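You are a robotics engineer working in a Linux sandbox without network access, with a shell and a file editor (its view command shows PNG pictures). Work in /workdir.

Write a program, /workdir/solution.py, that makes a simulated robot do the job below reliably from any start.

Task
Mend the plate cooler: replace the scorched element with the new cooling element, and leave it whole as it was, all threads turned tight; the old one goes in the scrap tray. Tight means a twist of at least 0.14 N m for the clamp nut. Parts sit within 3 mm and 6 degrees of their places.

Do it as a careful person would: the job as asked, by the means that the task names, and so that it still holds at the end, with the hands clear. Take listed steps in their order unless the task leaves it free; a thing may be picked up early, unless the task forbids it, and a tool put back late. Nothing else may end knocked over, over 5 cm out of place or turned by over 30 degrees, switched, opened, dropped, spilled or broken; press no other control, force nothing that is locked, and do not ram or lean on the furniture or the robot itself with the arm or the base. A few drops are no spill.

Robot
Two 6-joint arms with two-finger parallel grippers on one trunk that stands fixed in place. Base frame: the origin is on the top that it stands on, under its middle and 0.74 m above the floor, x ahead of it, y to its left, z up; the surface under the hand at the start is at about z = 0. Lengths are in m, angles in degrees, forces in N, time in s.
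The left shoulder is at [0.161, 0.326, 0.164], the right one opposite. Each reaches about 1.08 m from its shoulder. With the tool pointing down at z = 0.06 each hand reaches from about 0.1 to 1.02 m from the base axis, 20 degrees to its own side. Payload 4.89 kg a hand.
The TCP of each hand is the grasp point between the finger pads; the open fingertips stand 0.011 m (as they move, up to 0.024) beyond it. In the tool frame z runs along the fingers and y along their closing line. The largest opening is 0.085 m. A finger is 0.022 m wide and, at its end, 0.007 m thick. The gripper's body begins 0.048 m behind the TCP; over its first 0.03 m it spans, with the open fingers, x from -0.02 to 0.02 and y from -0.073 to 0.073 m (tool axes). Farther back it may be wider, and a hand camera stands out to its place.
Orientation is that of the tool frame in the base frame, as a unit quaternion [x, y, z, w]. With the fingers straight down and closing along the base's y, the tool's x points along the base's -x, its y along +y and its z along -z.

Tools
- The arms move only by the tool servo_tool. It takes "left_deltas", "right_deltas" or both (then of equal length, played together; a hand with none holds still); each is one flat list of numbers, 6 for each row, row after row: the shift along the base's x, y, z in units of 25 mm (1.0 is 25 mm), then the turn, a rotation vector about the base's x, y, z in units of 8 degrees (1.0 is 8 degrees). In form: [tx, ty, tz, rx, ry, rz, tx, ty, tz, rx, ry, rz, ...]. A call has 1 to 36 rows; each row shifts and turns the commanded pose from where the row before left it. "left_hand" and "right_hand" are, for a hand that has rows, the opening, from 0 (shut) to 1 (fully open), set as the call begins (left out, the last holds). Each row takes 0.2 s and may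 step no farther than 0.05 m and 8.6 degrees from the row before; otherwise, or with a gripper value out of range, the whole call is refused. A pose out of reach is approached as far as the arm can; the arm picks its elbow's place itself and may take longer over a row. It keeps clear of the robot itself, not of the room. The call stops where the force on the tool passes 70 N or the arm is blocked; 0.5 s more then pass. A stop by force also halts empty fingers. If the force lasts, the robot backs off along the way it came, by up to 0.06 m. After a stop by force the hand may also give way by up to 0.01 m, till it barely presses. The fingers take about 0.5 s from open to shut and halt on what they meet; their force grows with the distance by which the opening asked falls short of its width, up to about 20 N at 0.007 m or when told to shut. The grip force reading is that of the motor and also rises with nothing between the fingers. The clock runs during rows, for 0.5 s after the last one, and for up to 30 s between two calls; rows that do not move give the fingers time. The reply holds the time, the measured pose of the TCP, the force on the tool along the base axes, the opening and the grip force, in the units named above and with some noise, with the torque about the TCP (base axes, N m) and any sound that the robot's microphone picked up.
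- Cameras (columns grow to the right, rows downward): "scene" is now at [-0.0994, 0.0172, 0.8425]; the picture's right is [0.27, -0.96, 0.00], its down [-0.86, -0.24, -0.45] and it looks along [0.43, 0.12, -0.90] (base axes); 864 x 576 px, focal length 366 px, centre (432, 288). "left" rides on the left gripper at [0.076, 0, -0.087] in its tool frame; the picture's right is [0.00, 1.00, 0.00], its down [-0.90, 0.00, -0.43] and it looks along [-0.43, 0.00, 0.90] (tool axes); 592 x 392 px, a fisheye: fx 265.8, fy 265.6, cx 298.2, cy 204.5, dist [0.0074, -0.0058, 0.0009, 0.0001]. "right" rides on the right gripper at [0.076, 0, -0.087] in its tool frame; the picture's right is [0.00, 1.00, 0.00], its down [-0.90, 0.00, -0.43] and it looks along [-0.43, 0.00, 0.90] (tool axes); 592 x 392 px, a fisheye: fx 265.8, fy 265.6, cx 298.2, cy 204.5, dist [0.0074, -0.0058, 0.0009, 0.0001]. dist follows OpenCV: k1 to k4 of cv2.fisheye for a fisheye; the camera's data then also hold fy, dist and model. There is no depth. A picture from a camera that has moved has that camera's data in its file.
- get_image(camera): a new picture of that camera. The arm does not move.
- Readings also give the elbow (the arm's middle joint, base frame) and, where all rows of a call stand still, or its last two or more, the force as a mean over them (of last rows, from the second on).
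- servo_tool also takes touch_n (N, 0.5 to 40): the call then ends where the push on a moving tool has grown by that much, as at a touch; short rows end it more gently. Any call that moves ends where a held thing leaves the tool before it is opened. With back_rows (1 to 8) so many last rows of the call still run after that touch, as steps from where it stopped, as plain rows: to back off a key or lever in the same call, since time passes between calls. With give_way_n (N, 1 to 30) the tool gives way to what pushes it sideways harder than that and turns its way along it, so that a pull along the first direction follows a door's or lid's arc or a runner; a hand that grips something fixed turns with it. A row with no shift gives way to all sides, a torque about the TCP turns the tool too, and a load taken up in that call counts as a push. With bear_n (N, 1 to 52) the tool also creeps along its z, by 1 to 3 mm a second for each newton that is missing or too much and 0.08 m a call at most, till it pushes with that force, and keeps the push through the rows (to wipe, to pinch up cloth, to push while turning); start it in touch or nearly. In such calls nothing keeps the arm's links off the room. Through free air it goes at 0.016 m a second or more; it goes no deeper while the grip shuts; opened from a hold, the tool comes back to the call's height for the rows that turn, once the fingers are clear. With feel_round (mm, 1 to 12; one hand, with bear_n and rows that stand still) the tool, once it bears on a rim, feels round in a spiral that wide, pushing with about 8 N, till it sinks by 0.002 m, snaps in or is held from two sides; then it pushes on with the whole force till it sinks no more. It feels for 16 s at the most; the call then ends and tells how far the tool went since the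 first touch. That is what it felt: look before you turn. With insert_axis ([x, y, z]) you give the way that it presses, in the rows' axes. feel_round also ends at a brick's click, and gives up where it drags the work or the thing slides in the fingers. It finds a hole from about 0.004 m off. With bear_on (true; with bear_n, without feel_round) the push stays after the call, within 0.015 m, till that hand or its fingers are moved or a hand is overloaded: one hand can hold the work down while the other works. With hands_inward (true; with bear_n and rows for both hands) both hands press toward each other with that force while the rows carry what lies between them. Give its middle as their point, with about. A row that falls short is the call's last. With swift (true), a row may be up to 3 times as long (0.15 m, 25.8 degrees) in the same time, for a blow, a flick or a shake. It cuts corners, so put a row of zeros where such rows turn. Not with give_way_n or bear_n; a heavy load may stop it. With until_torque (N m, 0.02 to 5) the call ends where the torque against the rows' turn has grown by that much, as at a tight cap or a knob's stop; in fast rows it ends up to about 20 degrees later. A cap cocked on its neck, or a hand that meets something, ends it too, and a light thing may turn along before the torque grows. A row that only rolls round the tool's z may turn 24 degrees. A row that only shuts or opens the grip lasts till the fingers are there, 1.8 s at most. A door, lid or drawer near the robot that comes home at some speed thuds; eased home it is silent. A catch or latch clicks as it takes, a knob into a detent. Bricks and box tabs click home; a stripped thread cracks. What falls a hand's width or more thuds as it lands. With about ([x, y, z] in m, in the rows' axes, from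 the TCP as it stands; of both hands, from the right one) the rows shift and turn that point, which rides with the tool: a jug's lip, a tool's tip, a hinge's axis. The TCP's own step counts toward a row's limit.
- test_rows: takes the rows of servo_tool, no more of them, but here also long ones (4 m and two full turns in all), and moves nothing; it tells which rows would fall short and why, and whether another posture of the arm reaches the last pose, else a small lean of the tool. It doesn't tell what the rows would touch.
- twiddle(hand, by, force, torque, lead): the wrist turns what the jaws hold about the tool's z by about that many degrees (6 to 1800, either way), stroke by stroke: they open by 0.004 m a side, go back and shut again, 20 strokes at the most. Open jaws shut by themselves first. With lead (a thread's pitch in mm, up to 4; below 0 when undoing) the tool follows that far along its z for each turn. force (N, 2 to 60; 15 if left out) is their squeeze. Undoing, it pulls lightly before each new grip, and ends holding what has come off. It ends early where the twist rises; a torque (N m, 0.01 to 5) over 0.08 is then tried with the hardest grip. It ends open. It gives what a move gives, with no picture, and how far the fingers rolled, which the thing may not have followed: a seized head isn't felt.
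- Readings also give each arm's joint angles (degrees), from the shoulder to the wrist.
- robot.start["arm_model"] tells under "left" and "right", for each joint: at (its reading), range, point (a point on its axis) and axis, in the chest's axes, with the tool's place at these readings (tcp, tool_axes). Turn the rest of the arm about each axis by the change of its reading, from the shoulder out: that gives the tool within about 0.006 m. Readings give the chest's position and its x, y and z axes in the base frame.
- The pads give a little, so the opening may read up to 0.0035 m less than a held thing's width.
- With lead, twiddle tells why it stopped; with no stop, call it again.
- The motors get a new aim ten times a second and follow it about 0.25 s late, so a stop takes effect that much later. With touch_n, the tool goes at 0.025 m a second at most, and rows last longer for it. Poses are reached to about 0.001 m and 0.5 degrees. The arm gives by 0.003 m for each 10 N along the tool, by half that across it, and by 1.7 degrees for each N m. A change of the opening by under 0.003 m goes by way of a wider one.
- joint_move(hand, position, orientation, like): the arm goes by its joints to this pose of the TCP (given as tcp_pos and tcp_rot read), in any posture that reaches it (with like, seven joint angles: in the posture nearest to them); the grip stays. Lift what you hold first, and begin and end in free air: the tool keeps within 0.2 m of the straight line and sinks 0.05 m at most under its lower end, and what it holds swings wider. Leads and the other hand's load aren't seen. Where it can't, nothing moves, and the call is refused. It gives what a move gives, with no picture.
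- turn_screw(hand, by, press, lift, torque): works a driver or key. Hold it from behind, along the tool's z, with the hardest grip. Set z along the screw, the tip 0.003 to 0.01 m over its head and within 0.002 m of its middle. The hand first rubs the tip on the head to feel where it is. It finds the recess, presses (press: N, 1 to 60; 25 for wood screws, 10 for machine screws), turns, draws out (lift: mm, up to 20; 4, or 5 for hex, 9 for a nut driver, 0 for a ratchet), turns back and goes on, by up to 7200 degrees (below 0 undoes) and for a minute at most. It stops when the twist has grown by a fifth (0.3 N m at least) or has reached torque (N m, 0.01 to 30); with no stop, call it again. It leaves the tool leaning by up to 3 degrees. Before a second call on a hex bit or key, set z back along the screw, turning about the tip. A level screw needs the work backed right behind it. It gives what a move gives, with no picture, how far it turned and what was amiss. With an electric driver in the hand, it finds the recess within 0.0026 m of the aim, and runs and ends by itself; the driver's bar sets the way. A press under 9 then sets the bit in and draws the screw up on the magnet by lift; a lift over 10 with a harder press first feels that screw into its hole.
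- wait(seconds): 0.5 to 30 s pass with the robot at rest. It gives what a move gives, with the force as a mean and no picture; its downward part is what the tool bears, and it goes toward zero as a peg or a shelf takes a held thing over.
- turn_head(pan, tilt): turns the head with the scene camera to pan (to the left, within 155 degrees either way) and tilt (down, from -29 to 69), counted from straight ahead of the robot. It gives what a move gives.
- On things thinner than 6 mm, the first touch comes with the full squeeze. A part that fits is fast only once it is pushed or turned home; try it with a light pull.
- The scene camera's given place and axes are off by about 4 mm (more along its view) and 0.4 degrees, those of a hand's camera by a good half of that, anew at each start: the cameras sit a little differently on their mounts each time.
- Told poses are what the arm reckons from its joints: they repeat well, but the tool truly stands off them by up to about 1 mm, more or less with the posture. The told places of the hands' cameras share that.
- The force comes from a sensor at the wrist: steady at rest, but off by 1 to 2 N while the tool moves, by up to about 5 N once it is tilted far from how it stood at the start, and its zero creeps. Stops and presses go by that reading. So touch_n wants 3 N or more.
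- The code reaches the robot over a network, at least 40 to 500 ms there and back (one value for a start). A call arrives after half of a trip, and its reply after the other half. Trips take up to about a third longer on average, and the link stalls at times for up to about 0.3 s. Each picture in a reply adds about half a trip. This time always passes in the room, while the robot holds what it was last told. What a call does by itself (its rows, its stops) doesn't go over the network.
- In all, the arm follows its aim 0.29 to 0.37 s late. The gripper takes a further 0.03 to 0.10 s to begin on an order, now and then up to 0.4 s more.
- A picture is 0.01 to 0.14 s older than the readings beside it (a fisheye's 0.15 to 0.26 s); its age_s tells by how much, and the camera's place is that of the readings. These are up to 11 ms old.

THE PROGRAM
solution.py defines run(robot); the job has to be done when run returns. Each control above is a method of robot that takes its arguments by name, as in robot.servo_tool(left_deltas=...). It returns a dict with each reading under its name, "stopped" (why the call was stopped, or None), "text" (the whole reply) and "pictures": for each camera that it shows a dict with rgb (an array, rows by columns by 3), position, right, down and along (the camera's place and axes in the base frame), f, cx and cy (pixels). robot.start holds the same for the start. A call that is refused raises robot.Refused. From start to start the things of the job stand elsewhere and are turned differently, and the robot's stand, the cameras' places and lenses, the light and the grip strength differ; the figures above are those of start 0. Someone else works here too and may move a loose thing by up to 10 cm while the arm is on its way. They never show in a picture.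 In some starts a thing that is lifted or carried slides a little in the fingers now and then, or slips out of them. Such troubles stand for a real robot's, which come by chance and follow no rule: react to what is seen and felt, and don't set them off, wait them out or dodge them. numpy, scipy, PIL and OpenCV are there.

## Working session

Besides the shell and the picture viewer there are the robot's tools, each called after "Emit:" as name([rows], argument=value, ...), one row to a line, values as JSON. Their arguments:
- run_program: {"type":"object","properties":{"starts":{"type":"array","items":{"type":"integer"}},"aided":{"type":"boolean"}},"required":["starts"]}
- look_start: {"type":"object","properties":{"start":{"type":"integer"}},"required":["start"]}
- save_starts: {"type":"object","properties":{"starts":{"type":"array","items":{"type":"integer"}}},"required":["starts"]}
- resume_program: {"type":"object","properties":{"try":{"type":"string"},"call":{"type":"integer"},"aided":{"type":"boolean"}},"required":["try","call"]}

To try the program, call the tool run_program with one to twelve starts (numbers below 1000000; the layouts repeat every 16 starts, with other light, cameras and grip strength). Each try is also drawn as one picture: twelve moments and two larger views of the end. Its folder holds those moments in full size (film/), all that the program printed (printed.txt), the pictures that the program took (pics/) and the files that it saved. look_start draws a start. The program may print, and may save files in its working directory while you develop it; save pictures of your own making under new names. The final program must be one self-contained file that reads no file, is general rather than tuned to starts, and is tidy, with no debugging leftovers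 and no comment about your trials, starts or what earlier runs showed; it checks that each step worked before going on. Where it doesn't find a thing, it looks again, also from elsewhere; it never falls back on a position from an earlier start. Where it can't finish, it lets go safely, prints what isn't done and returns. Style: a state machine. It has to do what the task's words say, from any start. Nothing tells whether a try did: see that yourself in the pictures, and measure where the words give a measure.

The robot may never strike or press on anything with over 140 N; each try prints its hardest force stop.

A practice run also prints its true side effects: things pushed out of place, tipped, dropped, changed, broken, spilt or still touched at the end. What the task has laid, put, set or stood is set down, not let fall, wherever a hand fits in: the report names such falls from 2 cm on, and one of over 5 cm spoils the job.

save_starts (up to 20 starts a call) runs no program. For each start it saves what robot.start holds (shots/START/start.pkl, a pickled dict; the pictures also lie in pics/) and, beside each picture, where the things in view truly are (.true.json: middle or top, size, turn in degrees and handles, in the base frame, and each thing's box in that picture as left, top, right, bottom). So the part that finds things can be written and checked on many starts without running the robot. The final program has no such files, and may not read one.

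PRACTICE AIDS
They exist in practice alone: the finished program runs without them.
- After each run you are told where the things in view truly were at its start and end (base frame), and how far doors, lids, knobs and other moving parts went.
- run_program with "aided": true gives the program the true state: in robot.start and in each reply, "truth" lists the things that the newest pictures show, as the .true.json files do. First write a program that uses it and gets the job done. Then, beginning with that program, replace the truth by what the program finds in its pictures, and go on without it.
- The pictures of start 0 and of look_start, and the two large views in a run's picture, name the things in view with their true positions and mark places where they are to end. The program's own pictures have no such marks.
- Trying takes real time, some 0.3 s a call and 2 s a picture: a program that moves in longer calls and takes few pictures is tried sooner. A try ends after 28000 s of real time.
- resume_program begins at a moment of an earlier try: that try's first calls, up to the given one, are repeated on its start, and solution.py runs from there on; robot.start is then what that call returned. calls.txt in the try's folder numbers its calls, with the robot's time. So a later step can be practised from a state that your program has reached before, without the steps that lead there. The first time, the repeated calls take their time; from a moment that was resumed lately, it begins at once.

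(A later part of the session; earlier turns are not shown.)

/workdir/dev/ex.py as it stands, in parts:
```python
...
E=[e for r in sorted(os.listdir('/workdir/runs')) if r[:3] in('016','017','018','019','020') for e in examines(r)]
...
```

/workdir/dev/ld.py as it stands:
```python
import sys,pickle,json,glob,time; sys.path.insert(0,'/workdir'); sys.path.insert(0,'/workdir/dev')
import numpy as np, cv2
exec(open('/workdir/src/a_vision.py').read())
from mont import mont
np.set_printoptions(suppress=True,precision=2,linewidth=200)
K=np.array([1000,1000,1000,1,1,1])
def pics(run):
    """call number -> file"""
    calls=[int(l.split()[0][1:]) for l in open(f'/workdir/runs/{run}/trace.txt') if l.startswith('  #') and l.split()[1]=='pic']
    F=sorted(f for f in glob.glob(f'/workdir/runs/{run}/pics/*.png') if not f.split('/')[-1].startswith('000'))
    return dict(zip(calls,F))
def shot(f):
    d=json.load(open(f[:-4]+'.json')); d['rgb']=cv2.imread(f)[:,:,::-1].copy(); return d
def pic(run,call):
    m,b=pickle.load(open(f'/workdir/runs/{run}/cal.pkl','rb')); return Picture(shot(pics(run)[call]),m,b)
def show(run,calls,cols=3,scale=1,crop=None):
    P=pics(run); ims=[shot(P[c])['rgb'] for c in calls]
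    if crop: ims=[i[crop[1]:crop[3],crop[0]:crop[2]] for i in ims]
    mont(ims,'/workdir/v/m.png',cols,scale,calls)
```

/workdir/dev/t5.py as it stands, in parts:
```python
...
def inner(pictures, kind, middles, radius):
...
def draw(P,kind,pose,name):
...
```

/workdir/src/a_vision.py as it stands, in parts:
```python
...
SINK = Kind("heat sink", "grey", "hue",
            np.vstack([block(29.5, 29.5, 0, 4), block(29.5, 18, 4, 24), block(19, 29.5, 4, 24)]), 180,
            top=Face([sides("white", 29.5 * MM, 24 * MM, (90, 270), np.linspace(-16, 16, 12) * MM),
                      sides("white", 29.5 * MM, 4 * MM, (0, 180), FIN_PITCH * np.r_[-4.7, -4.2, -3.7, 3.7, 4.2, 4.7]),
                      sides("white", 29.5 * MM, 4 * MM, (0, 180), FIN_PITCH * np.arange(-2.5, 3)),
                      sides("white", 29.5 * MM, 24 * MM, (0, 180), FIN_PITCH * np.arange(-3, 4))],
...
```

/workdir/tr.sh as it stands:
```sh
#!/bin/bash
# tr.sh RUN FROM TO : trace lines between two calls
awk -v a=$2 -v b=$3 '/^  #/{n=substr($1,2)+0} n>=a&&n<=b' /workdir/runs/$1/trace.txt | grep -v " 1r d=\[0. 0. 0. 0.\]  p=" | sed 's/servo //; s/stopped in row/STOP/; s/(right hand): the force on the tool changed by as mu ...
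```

```bash
cd /workdir; ./tr.sh 019_start126 258 392 220 | grep "locate\|sightings\|best_grasp\|PRINT" | head -30; cd dev; python - <<'P'
from ex import *
import t5
e=E[243]; P=[pic(e['run'],c) for c in e['calls']]
out=t5.inner(P,SINK,e['line'],e['radius'])
t5.draw(P,SINK,max(out,key=lambda f:f.score).pose,'a')
print(e['taken'])
P
```

```text
PRINT Trying again: the heat sink has slipped out of the fingers.
 sightings heat sink [[337.4, 176.9, 23.4], [361.0, 24.4, 23.4], [353.1, -277.7, 23.4], [521.6, 154.6, 23.4]]
 locate heat sink line [337.1, 184.0, 14.4]..[341.3, 97.4, 124.4] r=0.022 -> [348.2, 153.5, 46.9, 103.9, 0.8, -93.6] mid [336.2, 153.4, 46.1] tilt 94
 best_grasp [343.5, 155.5, 54.9, 0.1, -13.4, -3.6] pitch 0->0 snug False cost 80.3
PRINT Trying again: the fingers met something on their way round the heat sink.
 sightings heat sink [[282.5, 203.1, 23.4], [318.0, 203.2, 23.4], [360.0, 12.3, 23.4], [432.4, 305.0, 23.4]]
 locate heat sink line [281.4, 204.6, 14.4]..[295.6, 186.1, 124.4] r=0.022 -> None
 locate heat sink line [317.9, 204.7, 14.4]..[318.8, 186.2, 124.4] r=0.022 -> [319.8, 192.1, 27.1, -5.9, -90.6, 1.0] mid [319.9, 204.1, 27.0] tilt 91
 best_grasp [319.2, 212.0, 35.4, 89.4, -0.7, -5.2] pitch 0->0 snug False cost 417.7
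PRINT Trying again: the fingers did not meet the heat sink.
 locate heat sink line [300.3, 168.7, 34.4]..[300.3, 168.7, 124.4] r=0.022 -> None
 sightings heat sink [[315.1, 202.0, 23.4], [266.1, 151.5, 23.4], [433.4, 305.3, 23.4], [362.5, 11.1, 23.4]]
 locate heat sink line [315.8, 202.3, 14.4]..[307.1, 198.9, 124.4] r=0.022 -> None
 locate heat sink line [265.3, 150.2, 14.4]..[275.0, 165.8, 124.4] r=0.022 -> None
 locate heat sink line [437.8, 308.8, 14.4]..[384.6, 266.6, 124.4] r=0.022 -> None
 locate heat sink line [364.6, 5.5, 14.4]..[338.1, 73.7, 124.4] r=0.022 -> [354.6, 18.4, 12.4, -5.8, -0.1, 0.3] mid [354.7, 18.4, 24.4] tilt 0
PRINT heat sink: aside
rough [351.69  -0.03  14.4 ] [10.   88.63 15.63]
rough [351.69  -0.03  14.4 ] [ 0. 90.  0.]
rough [364.6   16.56  14.4 ] [100.   -15.63  88.63]
[354.82  19.49  30.68] [174.58  29.22  -3.18] 29 sup 0.39 score -41 cover [0.94 0.82 0.78 0.86]
[354.37  15.06  32.85] [ 13.84 158.08  10.77] 158 sup 0.46 score -10 cover [0.95 0.84 0.78 0.88]
[354.67  18.42  24.37] [-5.82 -0.14  0.33] 0 sup 0.47 score -7 cover [0.97 0.86 0.79 0.92]
[354.72  14.35  27.05] [ -30.77 -163.89   54.19] 173 sup 0.46 score -8 cover [0.94 0.87 0.8  0.92]
[354.72  14.35  27.03] [ -30.73 -163.91   54.12] 173 sup 0.46 score -8 cover [0.94 0.87 0.8  0.92]
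[(Kind(name='plate', colour='white', channel='white', body=array([[-0.05, -0.05,  0.  ],
       [-0.05, -0.05,  0.01],
       [-0.05,  0.05,  0.  ],
       [-0.05,  0.05,  0.01],
       [ 0.05, -0.05,  0.  ],
       [ 0.05, -0.05,  0.01],
       [ 0.05,  0.05,  0.  ],
       [ 0.05,  0.05,  0.01]]), symmetry=90, top=Face(outline=[Edge(channel='white', points=array([[ 0.05, -0.04,  0.01],
       [ 0.05, -0.04,  0.01],
       [ 0.05, -0.03,  0.01],
       [ 0.05, -0.03,  0.01],
       [ 0.05, -0.02,  0.01],
       [ 0.05, -0.01,  0.01],
       [ 0.05, -0.01,  0.01],
       [ 0.05, -0.  ,  0.01],
       [ 0.05,  0.  ,  0.01],
       [ 0.05,  0.01,  0.01],
       [ 0.05,  0.01,  0.01],
       [ 0.05,  0.02,  0.01],
       [ 0.05,  0.03,  0.01],
       [ 0.05,  0.03,  0.01],
       [ 0.05,  0.04,  0.01],
       [ 0.05,  0.04,  0.01],
       [ 0.04,  0.05,  0.01],
       [ 0.04,  0.05,  0.01],
       [ 0.03,  0.05,  0.01],
       [ 0.03,  0.05,  0.01],
       [ 0.02,  0.05,  0.01],
       [ 0.01,  0.05,  0.01],
       [ 0.01,  0.05,  0.01],
       [ 0.  ,  0.05,  0.01],
       [-0.  ,  0.05,  0.01],
       [-0.01,  0.05,  0.01],
       [-0.01,  0.05,  0.01],
       [-0.02,  0.05,  0.01],
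       [-0.03,  0.05,  0.01],
       [-0.03,  0.05,  0.01],
       [-0.04,  0.05,  0.01],
       [-0.04,  0.05,  0.01],
       [-0.05,  0.04,  0.01],
       [-0.05,  0.04,  0.01],
       [-0.05,  0.03,  0.01],
       [-0.05,  0.03,  0.01],
       [-0.05,  0.02,  0.01],
       [-0.05,  0.01,  0.01],
       [-0.05,  0.01,  0.01],
       [-0.05,  0.  ,  0.01],
       [-0.05, -0.  ,  0.01],
       [-0.05, -0.01,  0.01],
       [-0.05, -0.01,  0.01],
       [-0.05, -0.02,  0.01],
       [-0.05, -0.03,  0.01],
       [-0.05, -0.03,  0.01],
       [-0.05, -0.04,  0.01],
       [-0.05, -0.04,  0.01],
       [-0.04, -0.05,  0.01],
       [-0.04, -0.05,  0.01],
       [-0.03, -0.05,  0.01],
       [-0.03, -0.05,  0.01],
       [-0.02, -0.05,  0.01],
       [-0.01, -0.05,  0.01],
       [-0.01, -0.05,  0.01],
       [-0.  , -0.05,  0.01],
       [ 0.  , -0.05,  0.01],
       [ 0.01, -0.05,  0.01],
       [ 0.01, -0.05,  0.01],
       [ 0.02, -0.05,  0.01],
       [ 0.03, -0.05,  0.01],
       [ 0.03, -0.05,  0.01],
       [ 0.04, -0.05,  0.01],
       [ 0.04, -0.05,  0.01]]), along=array([[ 0.,  1.,  0.],
       [ 0.,  1.,  0.],
       [ 0.,  1.,  0.],
       [ 0.,  1.,  0.],
       [ 0.,  1.,  0.],
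       [ 0.,  1.,  0.],
       [ 0.,  1.,  0.],
       [ 0.,  1.,  0.],
       [ 0.,  1.,  0.],
       [ 0.,  1.,  0.],
       [ 0.,  1.,  0.],
       [ 0.,  1.,  0.],
       [ 0.,  1.,  0.],
       [ 0.,  1.,  0.],
       [ 0.,  1.,  0.],
       [ 0.,  1.,  0.],
       [-1.,  0.,  0.],
       [-1.,  0.,  0.],
       [-1.,  0.,  0.],
       [-1.,  0.,  0.],
       [-1.,  0.,  0.],
       [-1.,  0.,  0.],
       [-1.,  0.,  0.],
       [-1.,  0.,  0.],
       [-1.,  0.,  0.],
       [-1.,  0.,  0.],
       [-1.,  0.,  0.],
       [-1.,  0.,  0.],
       [-1.,  0.,  0.],
       [-1.,  0.,  0.],
       [-1.,  0.,  0.],
       [-1.,  0.,  0.],
       [-0., -1.,  0.],
       [-0., -1.,  0.],
       [-0., -1.,  0.],
       [-0., -1.,  0.],
       [-0., -1.,  0.],
       [-0., -1.,  0.],
       [-0., -1.,  0.],
       [-0., -1.,  0.],
       [-0., -1.,  0.],
       [-0., -1.,  0.],
       [-0., -1.,  0.],
       [-0., -1.,  0.],
       [-0., -1.,  0.],
       [-0., -1.,  0.],
       [-0., -1.,  0.],
       [-0., -1.,  0.],
       [ 1., -0.,  0.],
       [ 1., -0.,  0.],
       [ 1., -0.,  0.],
       [ 1., -0.,  0.],
       [ 1., -0.,  0.],
       [ 1., -0.,  0.],
       [ 1., -0.,  0.],
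       [ 1., -0.,  0.],
       [ 1., -0.,  0.],
       [ 1., -0.,  0.],
       [ 1., -0.,  0.],
       [ 1., -0.,  0.],
       [ 1., -0.,  0.],
       [ 1., -0.,  0.],
       [ 1., -0.,  0.],
       [ 1., -0.,  0.]]), normals=array([[ 1.,  0.,  0.],
       [ 1.,  0.,  0.],
       [ 1.,  0.,  0.],
       [ 1.,  0.,  0.],
       [ 1.,  0.,  0.],
       [ 1.,  0.,  0.],
       [ 1.,  0.,  0.],
       [ 1.,  0.,  0.],
       [ 1.,  0.,  0.],
       [ 1.,  0.,  0.],
       [ 1.,  0.,  0.],
       [ 1.,  0.,  0.],
       [ 1.,  0.,  0.],
       [ 1.,  0.,  0.],
       [ 1.,  0.,  0.],
       [ 1.,  0.,  0.],
       [ 0.,  1.,  0.],
       [ 0.,  1.,  0.],
       [ 0.,  1.,  0.],
       [ 0.,  1.,  0.],
       [ 0.,  1.,  0.],
       [ 0.,  1.,  0.],
       [ 0.,  1.,  0.],
       [ 0.,  1.,  0.],
       [ 0.,  1.,  0.],
       [ 0.,  1.,  0.],
       [ 0.,  1.,  0.],
       [ 0.,  1.,  0.],
       [ 0.,  1.,  0.],
       [ 0.,  1.,  0.],
       [ 0.,  1.,  0.],
       [ 0.,  1.,  0.],
       [-1.,  0.,  0.],
       [-1.,  0.,  0.],
       [-1.,  0.,  0.],
       [-1.,  0.,  0.],
       [-1.,  0.,  0.],
       [-1.,  0.,  0.],
       [-1.,  0.,  0.],
       [-1.,  0.,  0.],
       [-1.,  0.,  0.],
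       [-1.,  0.,  0.],
       [-1.,  0.,  0.],
       [-1.,  0.,  0.],
       [-1.,  0.,  0.],
       [-1.,  0.,  0.],
       [-1.,  0.,  0.],
       [-1.,  0.,  0.],
       [-0., -1.,  0.],
       [-0., -1.,  0.],
       [-0., -1.,  0.],
       [-0., -1.,  0.],
       [-0., -1.,  0.],
       [-0., -1.,  0.],
       [-0., -1.,  0.],
       [-0., -1.,  0.],
       [-0., -1.,  0.],
       [-0., -1.,  0.],
       [-0., -1.,  0.],
       [-0., -1.,  0.],
       [-0., -1.,  0.],
       [-0., -1.,  0.],
       [-0., -1.,  0.],
       [-0., -1.,  0.]]))], details=()), underside=Face(outline=(), details=()), two_faced=False, seat=0.0, hold=0.0, proof=0.55), array([ 0.3 ,  0.17,  0.01,  0.11,  0.  , -0.  ])), (Kind(name='clamp nut', colour='red', channel='red', body=array([[ 0.01,  0.  ,  0.  ],
       [ 0.01,  0.  ,  0.01],
       [ 0.01,  0.  ,  0.  ],
       [ 0.01,  0.  ,  0.01],
       [ 0.01,  0.01,  0.  ],
       [ 0.01,  0.01,  0.01],
       [ 0.01,  0.01,  0.  ],
       [ 0.01,  0.01,  0.01],
       [ 0.01,  0.01,  0.  ],
       [ 0.01,  0.01,  0.01],
       [ 0.  ,  0.01,  0.  ],
       [ 0.  ,  0.01,  0.01],
       [ 0.  ,  0.01,  0.  ],
       [ 0.  ,  0.01,  0.01],
       [-0.  ,  0.01,  0.  ],
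       [-0.  ,  0.01,  0.01],
       [-0.01,  0.01,  0.  ],
       [-0.01,  0.01,  0.01],
       [-0.01,  0.01,  0.  ],
       [-0.01,  0.01,  0.01],
       [-0.01,  0.01,  0.  ],
       [-0.01,  0.01,  0.01],
       [-0.01,  0.  ,  0.  ],
       [-0.01,  0.  ,  0.01],
       [-0.01,  0.  ,  0.  ],
       [-0.01,  0.  ,  0.01],
       [-0.01, -0.  ,  0.  ],
       [-0.01, -0.  ,  0.01],
       [-0.01, -0.01,  0.  ],
       [-0.01, -0.01,  0.01],
       [-0.01, -0.01,  0.  ],
       [-0.01, -0.01,  0.01],
       [-0.01, -0.01,  0.  ],
       [-0.01, -0.01,  0.01],
       [-0.  , -0.01,  0.  ],
       [-0.  , -0.01,  0.01],
       [-0.  , -0.01,  0.  ],
       [-0.  , -0.01,  0.01],
       [ 0.  , -0.01,  0.  ],
       [ 0.  , -0.01,  0.01],
       [ 0.01, -0.01,  0.  ],
       [ 0.01, -0.01,  0.01],
       [ 0.01, -0.01,  0.  ],
       [ 0.01, -0.01,  0.01],
       [ 0.01, -0.01,  0.  ],
       [ 0.01, -0.01,  0.01],
       [ 0.01, -0.  ,  0.  ],
       [ 0.01, -0.  ,  0.01],
       [ 0.01,  0.  ,  0.  ],
       [ 0.01,  0.  ,  0.  ],
       [ 0.01,  0.  ,  0.  ],
       [ 0.01,  0.  ,  0.  ],
       [ 0.01,  0.  ,  0.  ],
       [ 0.01,  0.  ,  0.  ],
       [ 0.  ,  0.  ,  0.  ],
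       [ 0.  ,  0.  ,  0.  ],
       [ 0.  ,  0.01,  0.  ],
       [ 0.  ,  0.01,  0.  ],
       [ 0.  ,  0.01,  0.  ],
       [ 0.  ,  0.01,  0.  ],
       [ 0.  ,  0.01,  0.  ],
       [ 0.  ,  0.01,  0.  ],
       [-0.  ,  0.01,  0.  ],
       [-0.  ,  0.01,  0.  ],
       [-0.  ,  0.01,  0.  ],
       [-0.  ,  0.01,  0.  ],
       [-0.  ,  0.  ,  0.  ],
       [-0.  ,  0.  ,  0.  ],
       [-0.01,  0.  ,  0.  ],
       [-0.01,  0.  ,  0.  ],
       [-0.01,  0.  ,  0.  ],
       [-0.01,  0.  ,  0.  ],
       [-0.01,  0.  ,  0.  ],
       [-0.01,  0.  ,  0.  ],
       [-0.01, -0.  ,  0.  ],
       [-0.01, -0.  ,  0.  ],
       [-0.01, -0.  ,  0.  ],
       [-0.01, -0.  ,  0.  ],
       [-0.  , -0.  ,  0.  ],
       [-0.  , -0.  ,  0.  ],
       [-0.  , -0.01,  0.  ],
       [-0.  , -0.01,  0.  ],
       [-0.  , -0.01,  0.  ],
       [-0.  , -0.01,  0.  ],
       [-0.  , -0.01,  0.  ],
       [-0.  , -0.01,  0.  ],
       [ 0.  , -0.01,  0.  ],
       [ 0.  , -0.01,  0.  ],
       [ 0.  , -0.01,  0.  ],
       [ 0.  , -0.01,  0.  ],
       [ 0.  , -0.  ,  0.  ],
       [ 0.  , -0.  ,  0.  ],
       [ 0.01, -0.  ,  0.  ],
       [ 0.01, -0.  ,  0.  ],
       [ 0.01, -0.  ,  0.  ],
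       [ 0.01, -0.  ,  0.  ]]), symmetry=0, top=Face(outline=[Edge(channel='red', points=array([[ 0.01,  0.  ,  0.01],
       [ 0.01,  0.  ,  0.01],
       [ 0.01,  0.  ,  0.01],
       [ 0.01,  0.  ,  0.01],
       [ 0.01,  0.01,  0.01],
       [ 0.01,  0.01,  0.01],
       [ 0.01,  0.01,  0.01],
       [ 0.01,  0.01,  0.01],
       [ 0.  ,  0.01,  0.01],
       [ 0.  ,  0.01,  0.01],
       [ 0.  ,  0.01,  0.01],
       [ 0.  ,  0.01,  0.01],
       [-0.  ,  0.01,  0.01],
       [-0.  ,  0.01,  0.01],
       [-0.  ,  0.01,  0.01],
       [-0.  ,  0.01,  0.01],
       [-0.01,  0.01,  0.01],
       [-0.01,  0.01,  0.01],
       [-0.01,  0.01,  0.01],
       [-0.01,  0.01,  0.01],
       [-0.01,  0.  ,  0.01],
       [-0.01,  0.  ,  0.01],
       [-0.01,  0.  ,  0.01],
       [-0.01,  0.  ,  0.01],
       [-0.01, -0.  ,  0.01],
       [-0.01, -0.  ,  0.01],
       [-0.01, -0.  ,  0.01],
       [-0.01, -0.  ,  0.01],
       [-0.01, -0.01,  0.01],
       [-0.01, -0.01,  0.01],
       [-0.01, -0.01,  0.01],
       [-0.01, -0.01,  0.01],
       [-0.  , -0.01,  0.01],
       [-0.  , -0.01,  0.01],
       [-0.  , -0.01,  0.01],
       [-0.  , -0.01,  0.01],
       [ 0.  , -0.01,  0.01],
       [ 0.  , -0.01,  0.01],
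       [ 0.  , -0.01,  0.01],
       [ 0.  , -0.01,  0.01],
       [ 0.01, -0.01,  0.01],
       [ 0.01, -0.01,  0.01],
       [ 0.01, -0.01,  0.01],
       [ 0.01, -0.01,  0.01],
       [ 0.01, -0.  ,  0.01],
       [ 0.01, -0.  ,  0.01],
       [ 0.01, -0.  ,  0.01],
       [ 0.01, -0.  ,  0.01]]), along=array([[-0.07,  1.  ,  0.  ],
       [-0.2 ,  0.98,  0.  ],
       [-0.32,  0.95,  0.  ],
       [-0.44,  0.9 ,  0.  ],
       [-0.56,  0.83,  0.  ],
       [-0.66,  0.75,  0.  ],
       [-0.75,  0.66,  0.  ],
       [-0.83,  0.56,  0.  ],
       [-0.9 ,  0.44,  0.  ],
       [-0.95,  0.32,  0.  ],
       [-0.98,  0.2 ,  0.  ],
       [-1.  ,  0.07,  0.  ],
       [-1.  , -0.07,  0.  ],
       [-0.98, -0.2 ,  0.  ],
       [-0.95, -0.32,  0.  ],
       [-0.9 , -0.44,  0.  ],
       [-0.83, -0.56,  0.  ],
       [-0.75, -0.66,  0.  ],
       [-0.66, -0.75,  0.  ],
       [-0.56, -0.83,  0.  ],
       [-0.44, -0.9 ,  0.  ],
       [-0.32, -0.95,  0.  ],
       [-0.2 , -0.98,  0.  ],
       [-0.07, -1.  ,  0.  ],
       [ 0.07, -1.  ,  0.  ],
       [ 0.2 , -0.98,  0.  ],
       [ 0.32, -0.95,  0.  ],
       [ 0.44, -0.9 ,  0.  ],
       [ 0.56, -0.83,  0.  ],
       [ 0.66, -0.75,  0.  ],
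       [ 0.75, -0.66,  0.  ],
       [ 0.83, -0.56,  0.  ],
       [ 0.9 , -0.44,  0.  ],
       [ 0.95, -0.32,  0.  ],
       [ 0.98, -0.2 ,  0.  ],
       [ 1.  , -0.07,  0.  ],
       [ 1.  ,  0.07, -0.  ],
       [ 0.98,  0.2 , -0.  ],
       [ 0.95,  0.32, -0.  ],
       [ 0.9 ,  0.44, -0.  ],
       [ 0.83,  0.56, -0.  ],
       [ 0.75,  0.66, -0.  ],
       [ 0.66,  0.75, -0.  ],
       [ 0.56,  0.83, -0.  ],
       [ 0.44,  0.9 , -0.  ],
       [ 0.32,  0.95, -0.  ],
       [ 0.2 ,  0.98, -0.  ],
       [ 0.07,  1.  , -0.  ]]), normals=array([[ 1.  ,  0.07,  0.  ],
       [ 0.98,  0.2 ,  0.  ],
       [ 0.95,  0.32,  0.  ],
       [ 0.9 ,  0.44,  0.  ],
       [ 0.83,  0.56,  0.  ],
       [ 0.75,  0.66,  0.  ],
       [ 0.66,  0.75,  0.  ],
       [ 0.56,  0.83,  0.  ],
       [ 0.44,  0.9 ,  0.  ],
       [ 0.32,  0.95,  0.  ],
       [ 0.2 ,  0.98,  0.  ],
       [ 0.07,  1.  ,  0.  ],
       [-0.07,  1.  ,  0.  ],
       [-0.2 ,  0.98,  0.  ],
       [-0.32,  0.95,  0.  ],
       [-0.44,  0.9 ,  0.  ],
       [-0.56,  0.83,  0.  ],
       [-0.66,  0.75,  0.  ],
       [-0.75,  0.66,  0.  ],
       [-0.83,  0.56,  0.  ],
       [-0.9 ,  0.44,  0.  ],
       [-0.95,  0.32,  0.  ],
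       [-0.98,  0.2 ,  0.  ],
       [-1.  ,  0.07,  0.  ],
       [-1.  , -0.07,  0.  ],
       [-0.98, -0.2 ,  0.  ],
       [-0.95, -0.32,  0.  ],
       [-0.9 , -0.44,  0.  ],
       [-0.83, -0.56,  0.  ],
       [-0.75, -0.66,  0.  ],
       [-0.66, -0.75,  0.  ],
       [-0.56, -0.83,  0.  ],
       [-0.44, -0.9 ,  0.  ],
       [-0.32, -0.95,  0.  ],
       [-0.2 , -0.98,  0.  ],
       [-0.07, -1.  ,  0.  ],
       [ 0.07, -1.  ,  0.  ],
       [ 0.2 , -0.98,  0.  ],
       [ 0.32, -0.95,  0.  ],
       [ 0.44, -0.9 ,  0.  ],
       [ 0.56, -0.83,  0.  ],
       [ 0.66, -0.75,  0.  ],
       [ 0.75, -0.66,  0.  ],
       [ 0.83, -0.56,  0.  ],
       [ 0.9 , -0.44,  0.  ],
< truncated lines 457-2519 >
... 0.02],
       [-0.01,  0.01,  0.02],
       [-0.01,  0.  ,  0.02],
       [-0.01,  0.  ,  0.02],
       [-0.01,  0.  ,  0.02],
       [-0.01,  0.  ,  0.02],
       [-0.01, -0.  ,  0.02],
       [-0.01, -0.  ,  0.02],
       [-0.01, -0.  ,  0.02],
       [-0.01, -0.  ,  0.02],
       [-0.01, -0.01,  0.02],
       [-0.01, -0.01,  0.02],
       [-0.01, -0.01,  0.02],
       [-0.01, -0.01,  0.02],
       [-0.  , -0.01,  0.02],
       [-0.  , -0.01,  0.02],
       [-0.  , -0.01,  0.02],
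       [-0.  , -0.01,  0.02],
       [ 0.  , -0.01,  0.02],
       [ 0.  , -0.01,  0.02],
       [ 0.  , -0.01,  0.02],
       [ 0.  , -0.01,  0.02],
       [ 0.01, -0.01,  0.02],
       [ 0.01, -0.01,  0.02],
       [ 0.01, -0.01,  0.02],
       [ 0.01, -0.01,  0.02],
       [ 0.01, -0.  ,  0.02],
       [ 0.01, -0.  ,  0.02],
       [ 0.01, -0.  ,  0.02],
       [ 0.01, -0.  ,  0.02]]), along=array([[-0.07,  1.  ,  0.  ],
       [-0.2 ,  0.98,  0.  ],
       [-0.32,  0.95,  0.  ],
       [-0.44,  0.9 ,  0.  ],
       [-0.56,  0.83,  0.  ],
       [-0.66,  0.75,  0.  ],
       [-0.75,  0.66,  0.  ],
       [-0.83,  0.56,  0.  ],
       [-0.9 ,  0.44,  0.  ],
       [-0.95,  0.32,  0.  ],
       [-0.98,  0.2 ,  0.  ],
       [-1.  ,  0.07,  0.  ],
       [-1.  , -0.07,  0.  ],
       [-0.98, -0.2 ,  0.  ],
       [-0.95, -0.32,  0.  ],
       [-0.9 , -0.44,  0.  ],
       [-0.83, -0.56,  0.  ],
       [-0.75, -0.66,  0.  ],
       [-0.66, -0.75,  0.  ],
       [-0.56, -0.83,  0.  ],
       [-0.44, -0.9 ,  0.  ],
       [-0.32, -0.95,  0.  ],
       [-0.2 , -0.98,  0.  ],
       [-0.07, -1.  ,  0.  ],
       [ 0.07, -1.  ,  0.  ],
       [ 0.2 , -0.98,  0.  ],
       [ 0.32, -0.95,  0.  ],
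       [ 0.44, -0.9 ,  0.  ],
       [ 0.56, -0.83,  0.  ],
       [ 0.66, -0.75,  0.  ],
       [ 0.75, -0.66,  0.  ],
       [ 0.83, -0.56,  0.  ],
       [ 0.9 , -0.44,  0.  ],
       [ 0.95, -0.32,  0.  ],
       [ 0.98, -0.2 ,  0.  ],
       [ 1.  , -0.07,  0.  ],
       [ 1.  ,  0.07, -0.  ],
       [ 0.98,  0.2 , -0.  ],
       [ 0.95,  0.32, -0.  ],
       [ 0.9 ,  0.44, -0.  ],
       [ 0.83,  0.56, -0.  ],
       [ 0.75,  0.66, -0.  ],
       [ 0.66,  0.75, -0.  ],
       [ 0.56,  0.83, -0.  ],
       [ 0.44,  0.9 , -0.  ],
       [ 0.32,  0.95, -0.  ],
       [ 0.2 ,  0.98, -0.  ],
       [ 0.07,  1.  , -0.  ]]), normals=array([[ 1.  ,  0.07,  0.  ],
       [ 0.98,  0.2 ,  0.  ],
       [ 0.95,  0.32,  0.  ],
       [ 0.9 ,  0.44,  0.  ],
       [ 0.83,  0.56,  0.  ],
       [ 0.75,  0.66,  0.  ],
       [ 0.66,  0.75,  0.  ],
       [ 0.56,  0.83,  0.  ],
       [ 0.44,  0.9 ,  0.  ],
       [ 0.32,  0.95,  0.  ],
       [ 0.2 ,  0.98,  0.  ],
       [ 0.07,  1.  ,  0.  ],
       [-0.07,  1.  ,  0.  ],
       [-0.2 ,  0.98,  0.  ],
       [-0.32,  0.95,  0.  ],
       [-0.44,  0.9 ,  0.  ],
       [-0.56,  0.83,  0.  ],
       [-0.66,  0.75,  0.  ],
       [-0.75,  0.66,  0.  ],
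       [-0.83,  0.56,  0.  ],
       [-0.9 ,  0.44,  0.  ],
       [-0.95,  0.32,  0.  ],
       [-0.98,  0.2 ,  0.  ],
       [-1.  ,  0.07,  0.  ],
       [-1.  , -0.07,  0.  ],
       [-0.98, -0.2 ,  0.  ],
       [-0.95, -0.32,  0.  ],
       [-0.9 , -0.44,  0.  ],
       [-0.83, -0.56,  0.  ],
       [-0.75, -0.66,  0.  ],
       [-0.66, -0.75,  0.  ],
       [-0.56, -0.83,  0.  ],
       [-0.44, -0.9 ,  0.  ],
       [-0.32, -0.95,  0.  ],
       [-0.2 , -0.98,  0.  ],
       [-0.07, -1.  ,  0.  ],
       [ 0.07, -1.  ,  0.  ],
       [ 0.2 , -0.98,  0.  ],
       [ 0.32, -0.95,  0.  ],
       [ 0.44, -0.9 ,  0.  ],
       [ 0.56, -0.83,  0.  ],
       [ 0.66, -0.75,  0.  ],
       [ 0.75, -0.66,  0.  ],
       [ 0.83, -0.56,  0.  ],
       [ 0.9 , -0.44,  0.  ],
       [ 0.95, -0.32,  0.  ],
       [ 0.98, -0.2 ,  0.  ],
       [ 1.  , -0.07,  0.  ]]))]), underside=Face(outline=(), details=()), two_faced=False, seat=0.054, hold=0.021, proof=0.55), array([0.42, 0.3 , 0.01, 0.07, 0.  , 0.  ])), (Kind(name='scorched element', colour='beige', channel='white', body=array([[-0.02, -0.02,  0.  ],
       [-0.02, -0.02,  0.01],
       [-0.02,  0.02,  0.  ],
       [-0.02,  0.02,  0.01],
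       [ 0.02, -0.02,  0.  ],
       [ 0.02, -0.02,  0.01],
       [ 0.02,  0.02,  0.  ],
       [ 0.02,  0.02,  0.01]]), symmetry=90, top=Face(outline=[Edge(channel='white', points=array([[ 0.02, -0.02,  0.01],
       [ 0.02, -0.01,  0.01],
       [ 0.02, -0.01,  0.01],
       [ 0.02, -0.01,  0.01],
       [ 0.02, -0.01,  0.01],
       [ 0.02, -0.01,  0.01],
       [ 0.02, -0.  ,  0.01],
       [ 0.02, -0.  ,  0.01],
       [ 0.02,  0.  ,  0.01],
       [ 0.02,  0.  ,  0.01],
       [ 0.02,  0.01,  0.01],
       [ 0.02,  0.01,  0.01],
       [ 0.02,  0.01,  0.01],
       [ 0.02,  0.01,  0.01],
       [ 0.02,  0.01,  0.01],
       [ 0.02,  0.02,  0.01],
       [ 0.02,  0.02,  0.01],
       [ 0.01,  0.02,  0.01],
       [ 0.01,  0.02,  0.01],
       [ 0.01,  0.02,  0.01],
       [ 0.01,  0.02,  0.01],
       [ 0.01,  0.02,  0.01],
       [ 0.  ,  0.02,  0.01],
       [ 0.  ,  0.02,  0.01],
       [-0.  ,  0.02,  0.01],
       [-0.  ,  0.02,  0.01],
       [-0.01,  0.02,  0.01],
       [-0.01,  0.02,  0.01],
       [-0.01,  0.02,  0.01],
       [-0.01,  0.02,  0.01],
       [-0.01,  0.02,  0.01],
       [-0.02,  0.02,  0.01],
       [-0.02,  0.02,  0.01],
       [-0.02,  0.01,  0.01],
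       [-0.02,  0.01,  0.01],
       [-0.02,  0.01,  0.01],
       [-0.02,  0.01,  0.01],
       [-0.02,  0.01,  0.01],
       [-0.02,  0.  ,  0.01],
       [-0.02,  0.  ,  0.01],
       [-0.02, -0.  ,  0.01],
       [-0.02, -0.  ,  0.01],
       [-0.02, -0.01,  0.01],
       [-0.02, -0.01,  0.01],
       [-0.02, -0.01,  0.01],
       [-0.02, -0.01,  0.01],
       [-0.02, -0.01,  0.01],
       [-0.02, -0.02,  0.01],
       [-0.02, -0.02,  0.01],
       [-0.01, -0.02,  0.01],
       [-0.01, -0.02,  0.01],
       [-0.01, -0.02,  0.01],
       [-0.01, -0.02,  0.01],
       [-0.01, -0.02,  0.01],
       [-0.  , -0.02,  0.01],
       [-0.  , -0.02,  0.01],
       [ 0.  , -0.02,  0.01],
       [ 0.  , -0.02,  0.01],
       [ 0.01, -0.02,  0.01],
       [ 0.01, -0.02,  0.01],
       [ 0.01, -0.02,  0.01],
       [ 0.01, -0.02,  0.01],
       [ 0.01, -0.02,  0.01],
       [ 0.02, -0.02,  0.01]]), along=array([[ 0.,  1.,  0.],
       [ 0.,  1.,  0.],
       [ 0.,  1.,  0.],
       [ 0.,  1.,  0.],
       [ 0.,  1.,  0.],
       [ 0.,  1.,  0.],
       [ 0.,  1.,  0.],
       [ 0.,  1.,  0.],
       [ 0.,  1.,  0.],
       [ 0.,  1.,  0.],
       [ 0.,  1.,  0.],
       [ 0.,  1.,  0.],
       [ 0.,  1.,  0.],
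       [ 0.,  1.,  0.],
       [ 0.,  1.,  0.],
       [ 0.,  1.,  0.],
       [-1.,  0.,  0.],
       [-1.,  0.,  0.],
       [-1.,  0.,  0.],
       [-1.,  0.,  0.],
       [-1.,  0.,  0.],
       [-1.,  0.,  0.],
       [-1.,  0.,  0.],
       [-1.,  0.,  0.],
       [-1.,  0.,  0.],
       [-1.,  0.,  0.],
       [-1.,  0.,  0.],
       [-1.,  0.,  0.],
       [-1.,  0.,  0.],
       [-1.,  0.,  0.],
       [-1.,  0.,  0.],
       [-1.,  0.,  0.],
       [-0., -1.,  0.],
       [-0., -1.,  0.],
       [-0., -1.,  0.],
       [-0., -1.,  0.],
       [-0., -1.,  0.],
       [-0., -1.,  0.],
       [-0., -1.,  0.],
       [-0., -1.,  0.],
       [-0., -1.,  0.],
       [-0., -1.,  0.],
       [-0., -1.,  0.],
       [-0., -1.,  0.],
       [-0., -1.,  0.],
       [-0., -1.,  0.],
       [-0., -1.,  0.],
       [-0., -1.,  0.],
       [ 1., -0.,  0.],
       [ 1., -0.,  0.],
       [ 1., -0.,  0.],
       [ 1., -0.,  0.],
       [ 1., -0.,  0.],
       [ 1., -0.,  0.],
       [ 1., -0.,  0.],
       [ 1., -0.,  0.],
       [ 1., -0.,  0.],
       [ 1., -0.,  0.],
       [ 1., -0.,  0.],
       [ 1., -0.,  0.],
       [ 1., -0.,  0.],
       [ 1., -0.,  0.],
       [ 1., -0.,  0.],
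       [ 1., -0.,  0.]]), normals=array([[ 1.,  0.,  0.],
       [ 1.,  0.,  0.],
       [ 1.,  0.,  0.],
       [ 1.,  0.,  0.],
       [ 1.,  0.,  0.],
       [ 1.,  0.,  0.],
       [ 1.,  0.,  0.],
       [ 1.,  0.,  0.],
       [ 1.,  0.,  0.],
       [ 1.,  0.,  0.],
       [ 1.,  0.,  0.],
       [ 1.,  0.,  0.],
       [ 1.,  0.,  0.],
       [ 1.,  0.,  0.],
       [ 1.,  0.,  0.],
       [ 1.,  0.,  0.],
       [ 0.,  1.,  0.],
       [ 0.,  1.,  0.],
       [ 0.,  1.,  0.],
       [ 0.,  1.,  0.],
       [ 0.,  1.,  0.],
       [ 0.,  1.,  0.],
       [ 0.,  1.,  0.],
       [ 0.,  1.,  0.],
       [ 0.,  1.,  0.],
       [ 0.,  1.,  0.],
       [ 0.,  1.,  0.],
       [ 0.,  1.,  0.],
       [ 0.,  1.,  0.],
       [ 0.,  1.,  0.],
       [ 0.,  1.,  0.],
       [ 0.,  1.,  0.],
       [-1.,  0.,  0.],
       [-1.,  0.,  0.],
       [-1.,  0.,  0.],
       [-1.,  0.,  0.],
       [-1.,  0.,  0.],
       [-1.,  0.,  0.],
       [-1.,  0.,  0.],
       [-1.,  0.,  0.],
       [-1.,  0.,  0.],
       [-1.,  0.,  0.],
       [-1.,  0.,  0.],
       [-1.,  0.,  0.],
       [-1.,  0.,  0.],
       [-1.,  0.,  0.],
       [-1.,  0.,  0.],
       [-1.,  0.,  0.],
       [-0., -1.,  0.],
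       [-0., -1.,  0.],
       [-0., -1.,  0.],
       [-0., -1.,  0.],
       [-0., -1.,  0.],
       [-0., -1.,  0.],
       [-0., -1.,  0.],
       [-0., -1.,  0.],
       [-0., -1.,  0.],
       [-0., -1.,  0.],
       [-0., -1.,  0.],
       [-0., -1.,  0.],
       [-0., -1.,  0.],
       [-0., -1.,  0.],
       [-0., -1.,  0.],
       [-0., -1.,  0.]]))], details=()), underside=Face(outline=(), details=()), two_faced=True, seat=0.025, hold=0.023, proof=0.6), array([0.3 , 0.17, 0.04, 0.  , 0.  , 0.  ])), (Kind(name='new element', colour='white', channel='white', body=array([[-0.02, -0.02,  0.  ],
       [-0.02, -0.02,  0.01],
       [-0.02,  0.02,  0.  ],
       [-0.02,  0.02,  0.01],
       [ 0.02, -0.02,  0.  ],
       [ 0.02, -0.02,  0.01],
       [ 0.02,  0.02,  0.  ],
       [ 0.02,  0.02,  0.01]]), symmetry=90, top=Face(outline=[Edge(channel='white', points=array([[ 0.02, -0.02,  0.01],
       [ 0.02, -0.01,  0.01],
       [ 0.02, -0.01,  0.01],
       [ 0.02, -0.01,  0.01],
       [ 0.02, -0.01,  0.01],
       [ 0.02, -0.01,  0.01],
       [ 0.02, -0.  ,  0.01],
       [ 0.02, -0.  ,  0.01],
       [ 0.02,  0.  ,  0.01],
       [ 0.02,  0.  ,  0.01],
       [ 0.02,  0.01,  0.01],
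       [ 0.02,  0.01,  0.01],
       [ 0.02,  0.01,  0.01],
       [ 0.02,  0.01,  0.01],
       [ 0.02,  0.01,  0.01],
       [ 0.02,  0.02,  0.01],
       [ 0.02,  0.02,  0.01],
       [ 0.01,  0.02,  0.01],
       [ 0.01,  0.02,  0.01],
       [ 0.01,  0.02,  0.01],
       [ 0.01,  0.02,  0.01],
       [ 0.01,  0.02,  0.01],
       [ 0.  ,  0.02,  0.01],
       [ 0.  ,  0.02,  0.01],
       [-0.  ,  0.02,  0.01],
       [-0.  ,  0.02,  0.01],
       [-0.01,  0.02,  0.01],
       [-0.01,  0.02,  0.01],
       [-0.01,  0.02,  0.01],
       [-0.01,  0.02,  0.01],
       [-0.01,  0.02,  0.01],
       [-0.02,  0.02,  0.01],
       [-0.02,  0.02,  0.01],
       [-0.02,  0.01,  0.01],
       [-0.02,  0.01,  0.01],
       [-0.02,  0.01,  0.01],
       [-0.02,  0.01,  0.01],
       [-0.02,  0.01,  0.01],
       [-0.02,  0.  ,  0.01],
       [-0.02,  0.  ,  0.01],
       [-0.02, -0.  ,  0.01],
       [-0.02, -0.  ,  0.01],
       [-0.02, -0.01,  0.01],
       [-0.02, -0.01,  0.01],
       [-0.02, -0.01,  0.01],
       [-0.02, -0.01,  0.01],
       [-0.02, -0.01,  0.01],
       [-0.02, -0.02,  0.01],
       [-0.02, -0.02,  0.01],
       [-0.01, -0.02,  0.01],
       [-0.01, -0.02,  0.01],
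       [-0.01, -0.02,  0.01],
       [-0.01, -0.02,  0.01],
       [-0.01, -0.02,  0.01],
       [-0.  , -0.02,  0.01],
       [-0.  , -0.02,  0.01],
       [ 0.  , -0.02,  0.01],
       [ 0.  , -0.02,  0.01],
       [ 0.01, -0.02,  0.01],
       [ 0.01, -0.02,  0.01],
       [ 0.01, -0.02,  0.01],
       [ 0.01, -0.02,  0.01],
       [ 0.01, -0.02,  0.01],
       [ 0.02, -0.02,  0.01]]), along=array([[ 0.,  1.,  0.],
       [ 0.,  1.,  0.],
       [ 0.,  1.,  0.],
       [ 0.,  1.,  0.],
       [ 0.,  1.,  0.],
       [ 0.,  1.,  0.],
       [ 0.,  1.,  0.],
       [ 0.,  1.,  0.],
       [ 0.,  1.,  0.],
       [ 0.,  1.,  0.],
       [ 0.,  1.,  0.],
       [ 0.,  1.,  0.],
       [ 0.,  1.,  0.],
       [ 0.,  1.,  0.],
       [ 0.,  1.,  0.],
       [ 0.,  1.,  0.],
       [-1.,  0.,  0.],
       [-1.,  0.,  0.],
       [-1.,  0.,  0.],
       [-1.,  0.,  0.],
       [-1.,  0.,  0.],
       [-1.,  0.,  0.],
       [-1.,  0.,  0.],
       [-1.,  0.,  0.],
       [-1.,  0.,  0.],
       [-1.,  0.,  0.],
       [-1.,  0.,  0.],
       [-1.,  0.,  0.],
       [-1.,  0.,  0.],
       [-1.,  0.,  0.],
       [-1.,  0.,  0.],
       [-1.,  0.,  0.],
       [-0., -1.,  0.],
       [-0., -1.,  0.],
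       [-0., -1.,  0.],
       [-0., -1.,  0.],
       [-0., -1.,  0.],
       [-0., -1.,  0.],
       [-0., -1.,  0.],
       [-0., -1.,  0.],
       [-0., -1.,  0.],
       [-0., -1.,  0.],
       [-0., -1.,  0.],
       [-0., -1.,  0.],
       [-0., -1.,  0.],
       [-0., -1.,  0.],
       [-0., -1.,  0.],
       [-0., -1.,  0.],
       [ 1., -0.,  0.],
       [ 1., -0.,  0.],
       [ 1., -0.,  0.],
       [ 1., -0.,  0.],
       [ 1., -0.,  0.],
       [ 1., -0.,  0.],
       [ 1., -0.,  0.],
       [ 1., -0.,  0.],
       [ 1., -0.,  0.],
       [ 1., -0.,  0.],
       [ 1., -0.,  0.],
       [ 1., -0.,  0.],
       [ 1., -0.,  0.],
       [ 1., -0.,  0.],
       [ 1., -0.,  0.],
       [ 1., -0.,  0.]]), normals=array([[ 1.,  0.,  0.],
       [ 1.,  0.,  0.],
       [ 1.,  0.,  0.],
       [ 1.,  0.,  0.],
       [ 1.,  0.,  0.],
       [ 1.,  0.,  0.],
       [ 1.,  0.,  0.],
       [ 1.,  0.,  0.],
       [ 1.,  0.,  0.],
       [ 1.,  0.,  0.],
       [ 1.,  0.,  0.],
       [ 1.,  0.,  0.],
       [ 1.,  0.,  0.],
       [ 1.,  0.,  0.],
       [ 1.,  0.,  0.],
       [ 1.,  0.,  0.],
       [ 0.,  1.,  0.],
       [ 0.,  1.,  0.],
       [ 0.,  1.,  0.],
       [ 0.,  1.,  0.],
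       [ 0.,  1.,  0.],
       [ 0.,  1.,  0.],
       [ 0.,  1.,  0.],
       [ 0.,  1.,  0.],
       [ 0.,  1.,  0.],
       [ 0.,  1.,  0.],
       [ 0.,  1.,  0.],
       [ 0.,  1.,  0.],
       [ 0.,  1.,  0.],
       [ 0.,  1.,  0.],
       [ 0.,  1.,  0.],
       [ 0.,  1.,  0.],
       [-1.,  0.,  0.],
       [-1.,  0.,  0.],
       [-1.,  0.,  0.],
       [-1.,  0.,  0.],
       [-1.,  0.,  0.],
       [-1.,  0.,  0.],
       [-1.,  0.,  0.],
       [-1.,  0.,  0.],
       [-1.,  0.,  0.],
       [-1.,  0.,  0.],
       [-1.,  0.,  0.],
       [-1.,  0.,  0.],
       [-1.,  0.,  0.],
       [-1.,  0.,  0.],
       [-1.,  0.,  0.],
       [-1.,  0.,  0.],
       [-0., -1.,  0.],
       [-0., -1.,  0.],
       [-0., -1.,  0.],
       [-0., -1.,  0.],
       [-0., -1.,  0.],
       [-0., -1.,  0.],
       [-0., -1.,  0.],
       [-0., -1.,  0.],
       [-0., -1.,  0.],
       [-0., -1.,  0.],
       [-0., -1.,  0.],
       [-0., -1.,  0.],
       [-0., -1.,  0.],
       [-0., -1.,  0.],
       [-0., -1.,  0.],
       [-0., -1.,  0.]]))], details=()), underside=Face(outline=(), details=()), two_faced=True, seat=0.025, hold=0.023, proof=0.6), array([0.27, 0.36, 0.02, 0.01, 0.  , 0.  ]))]
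```

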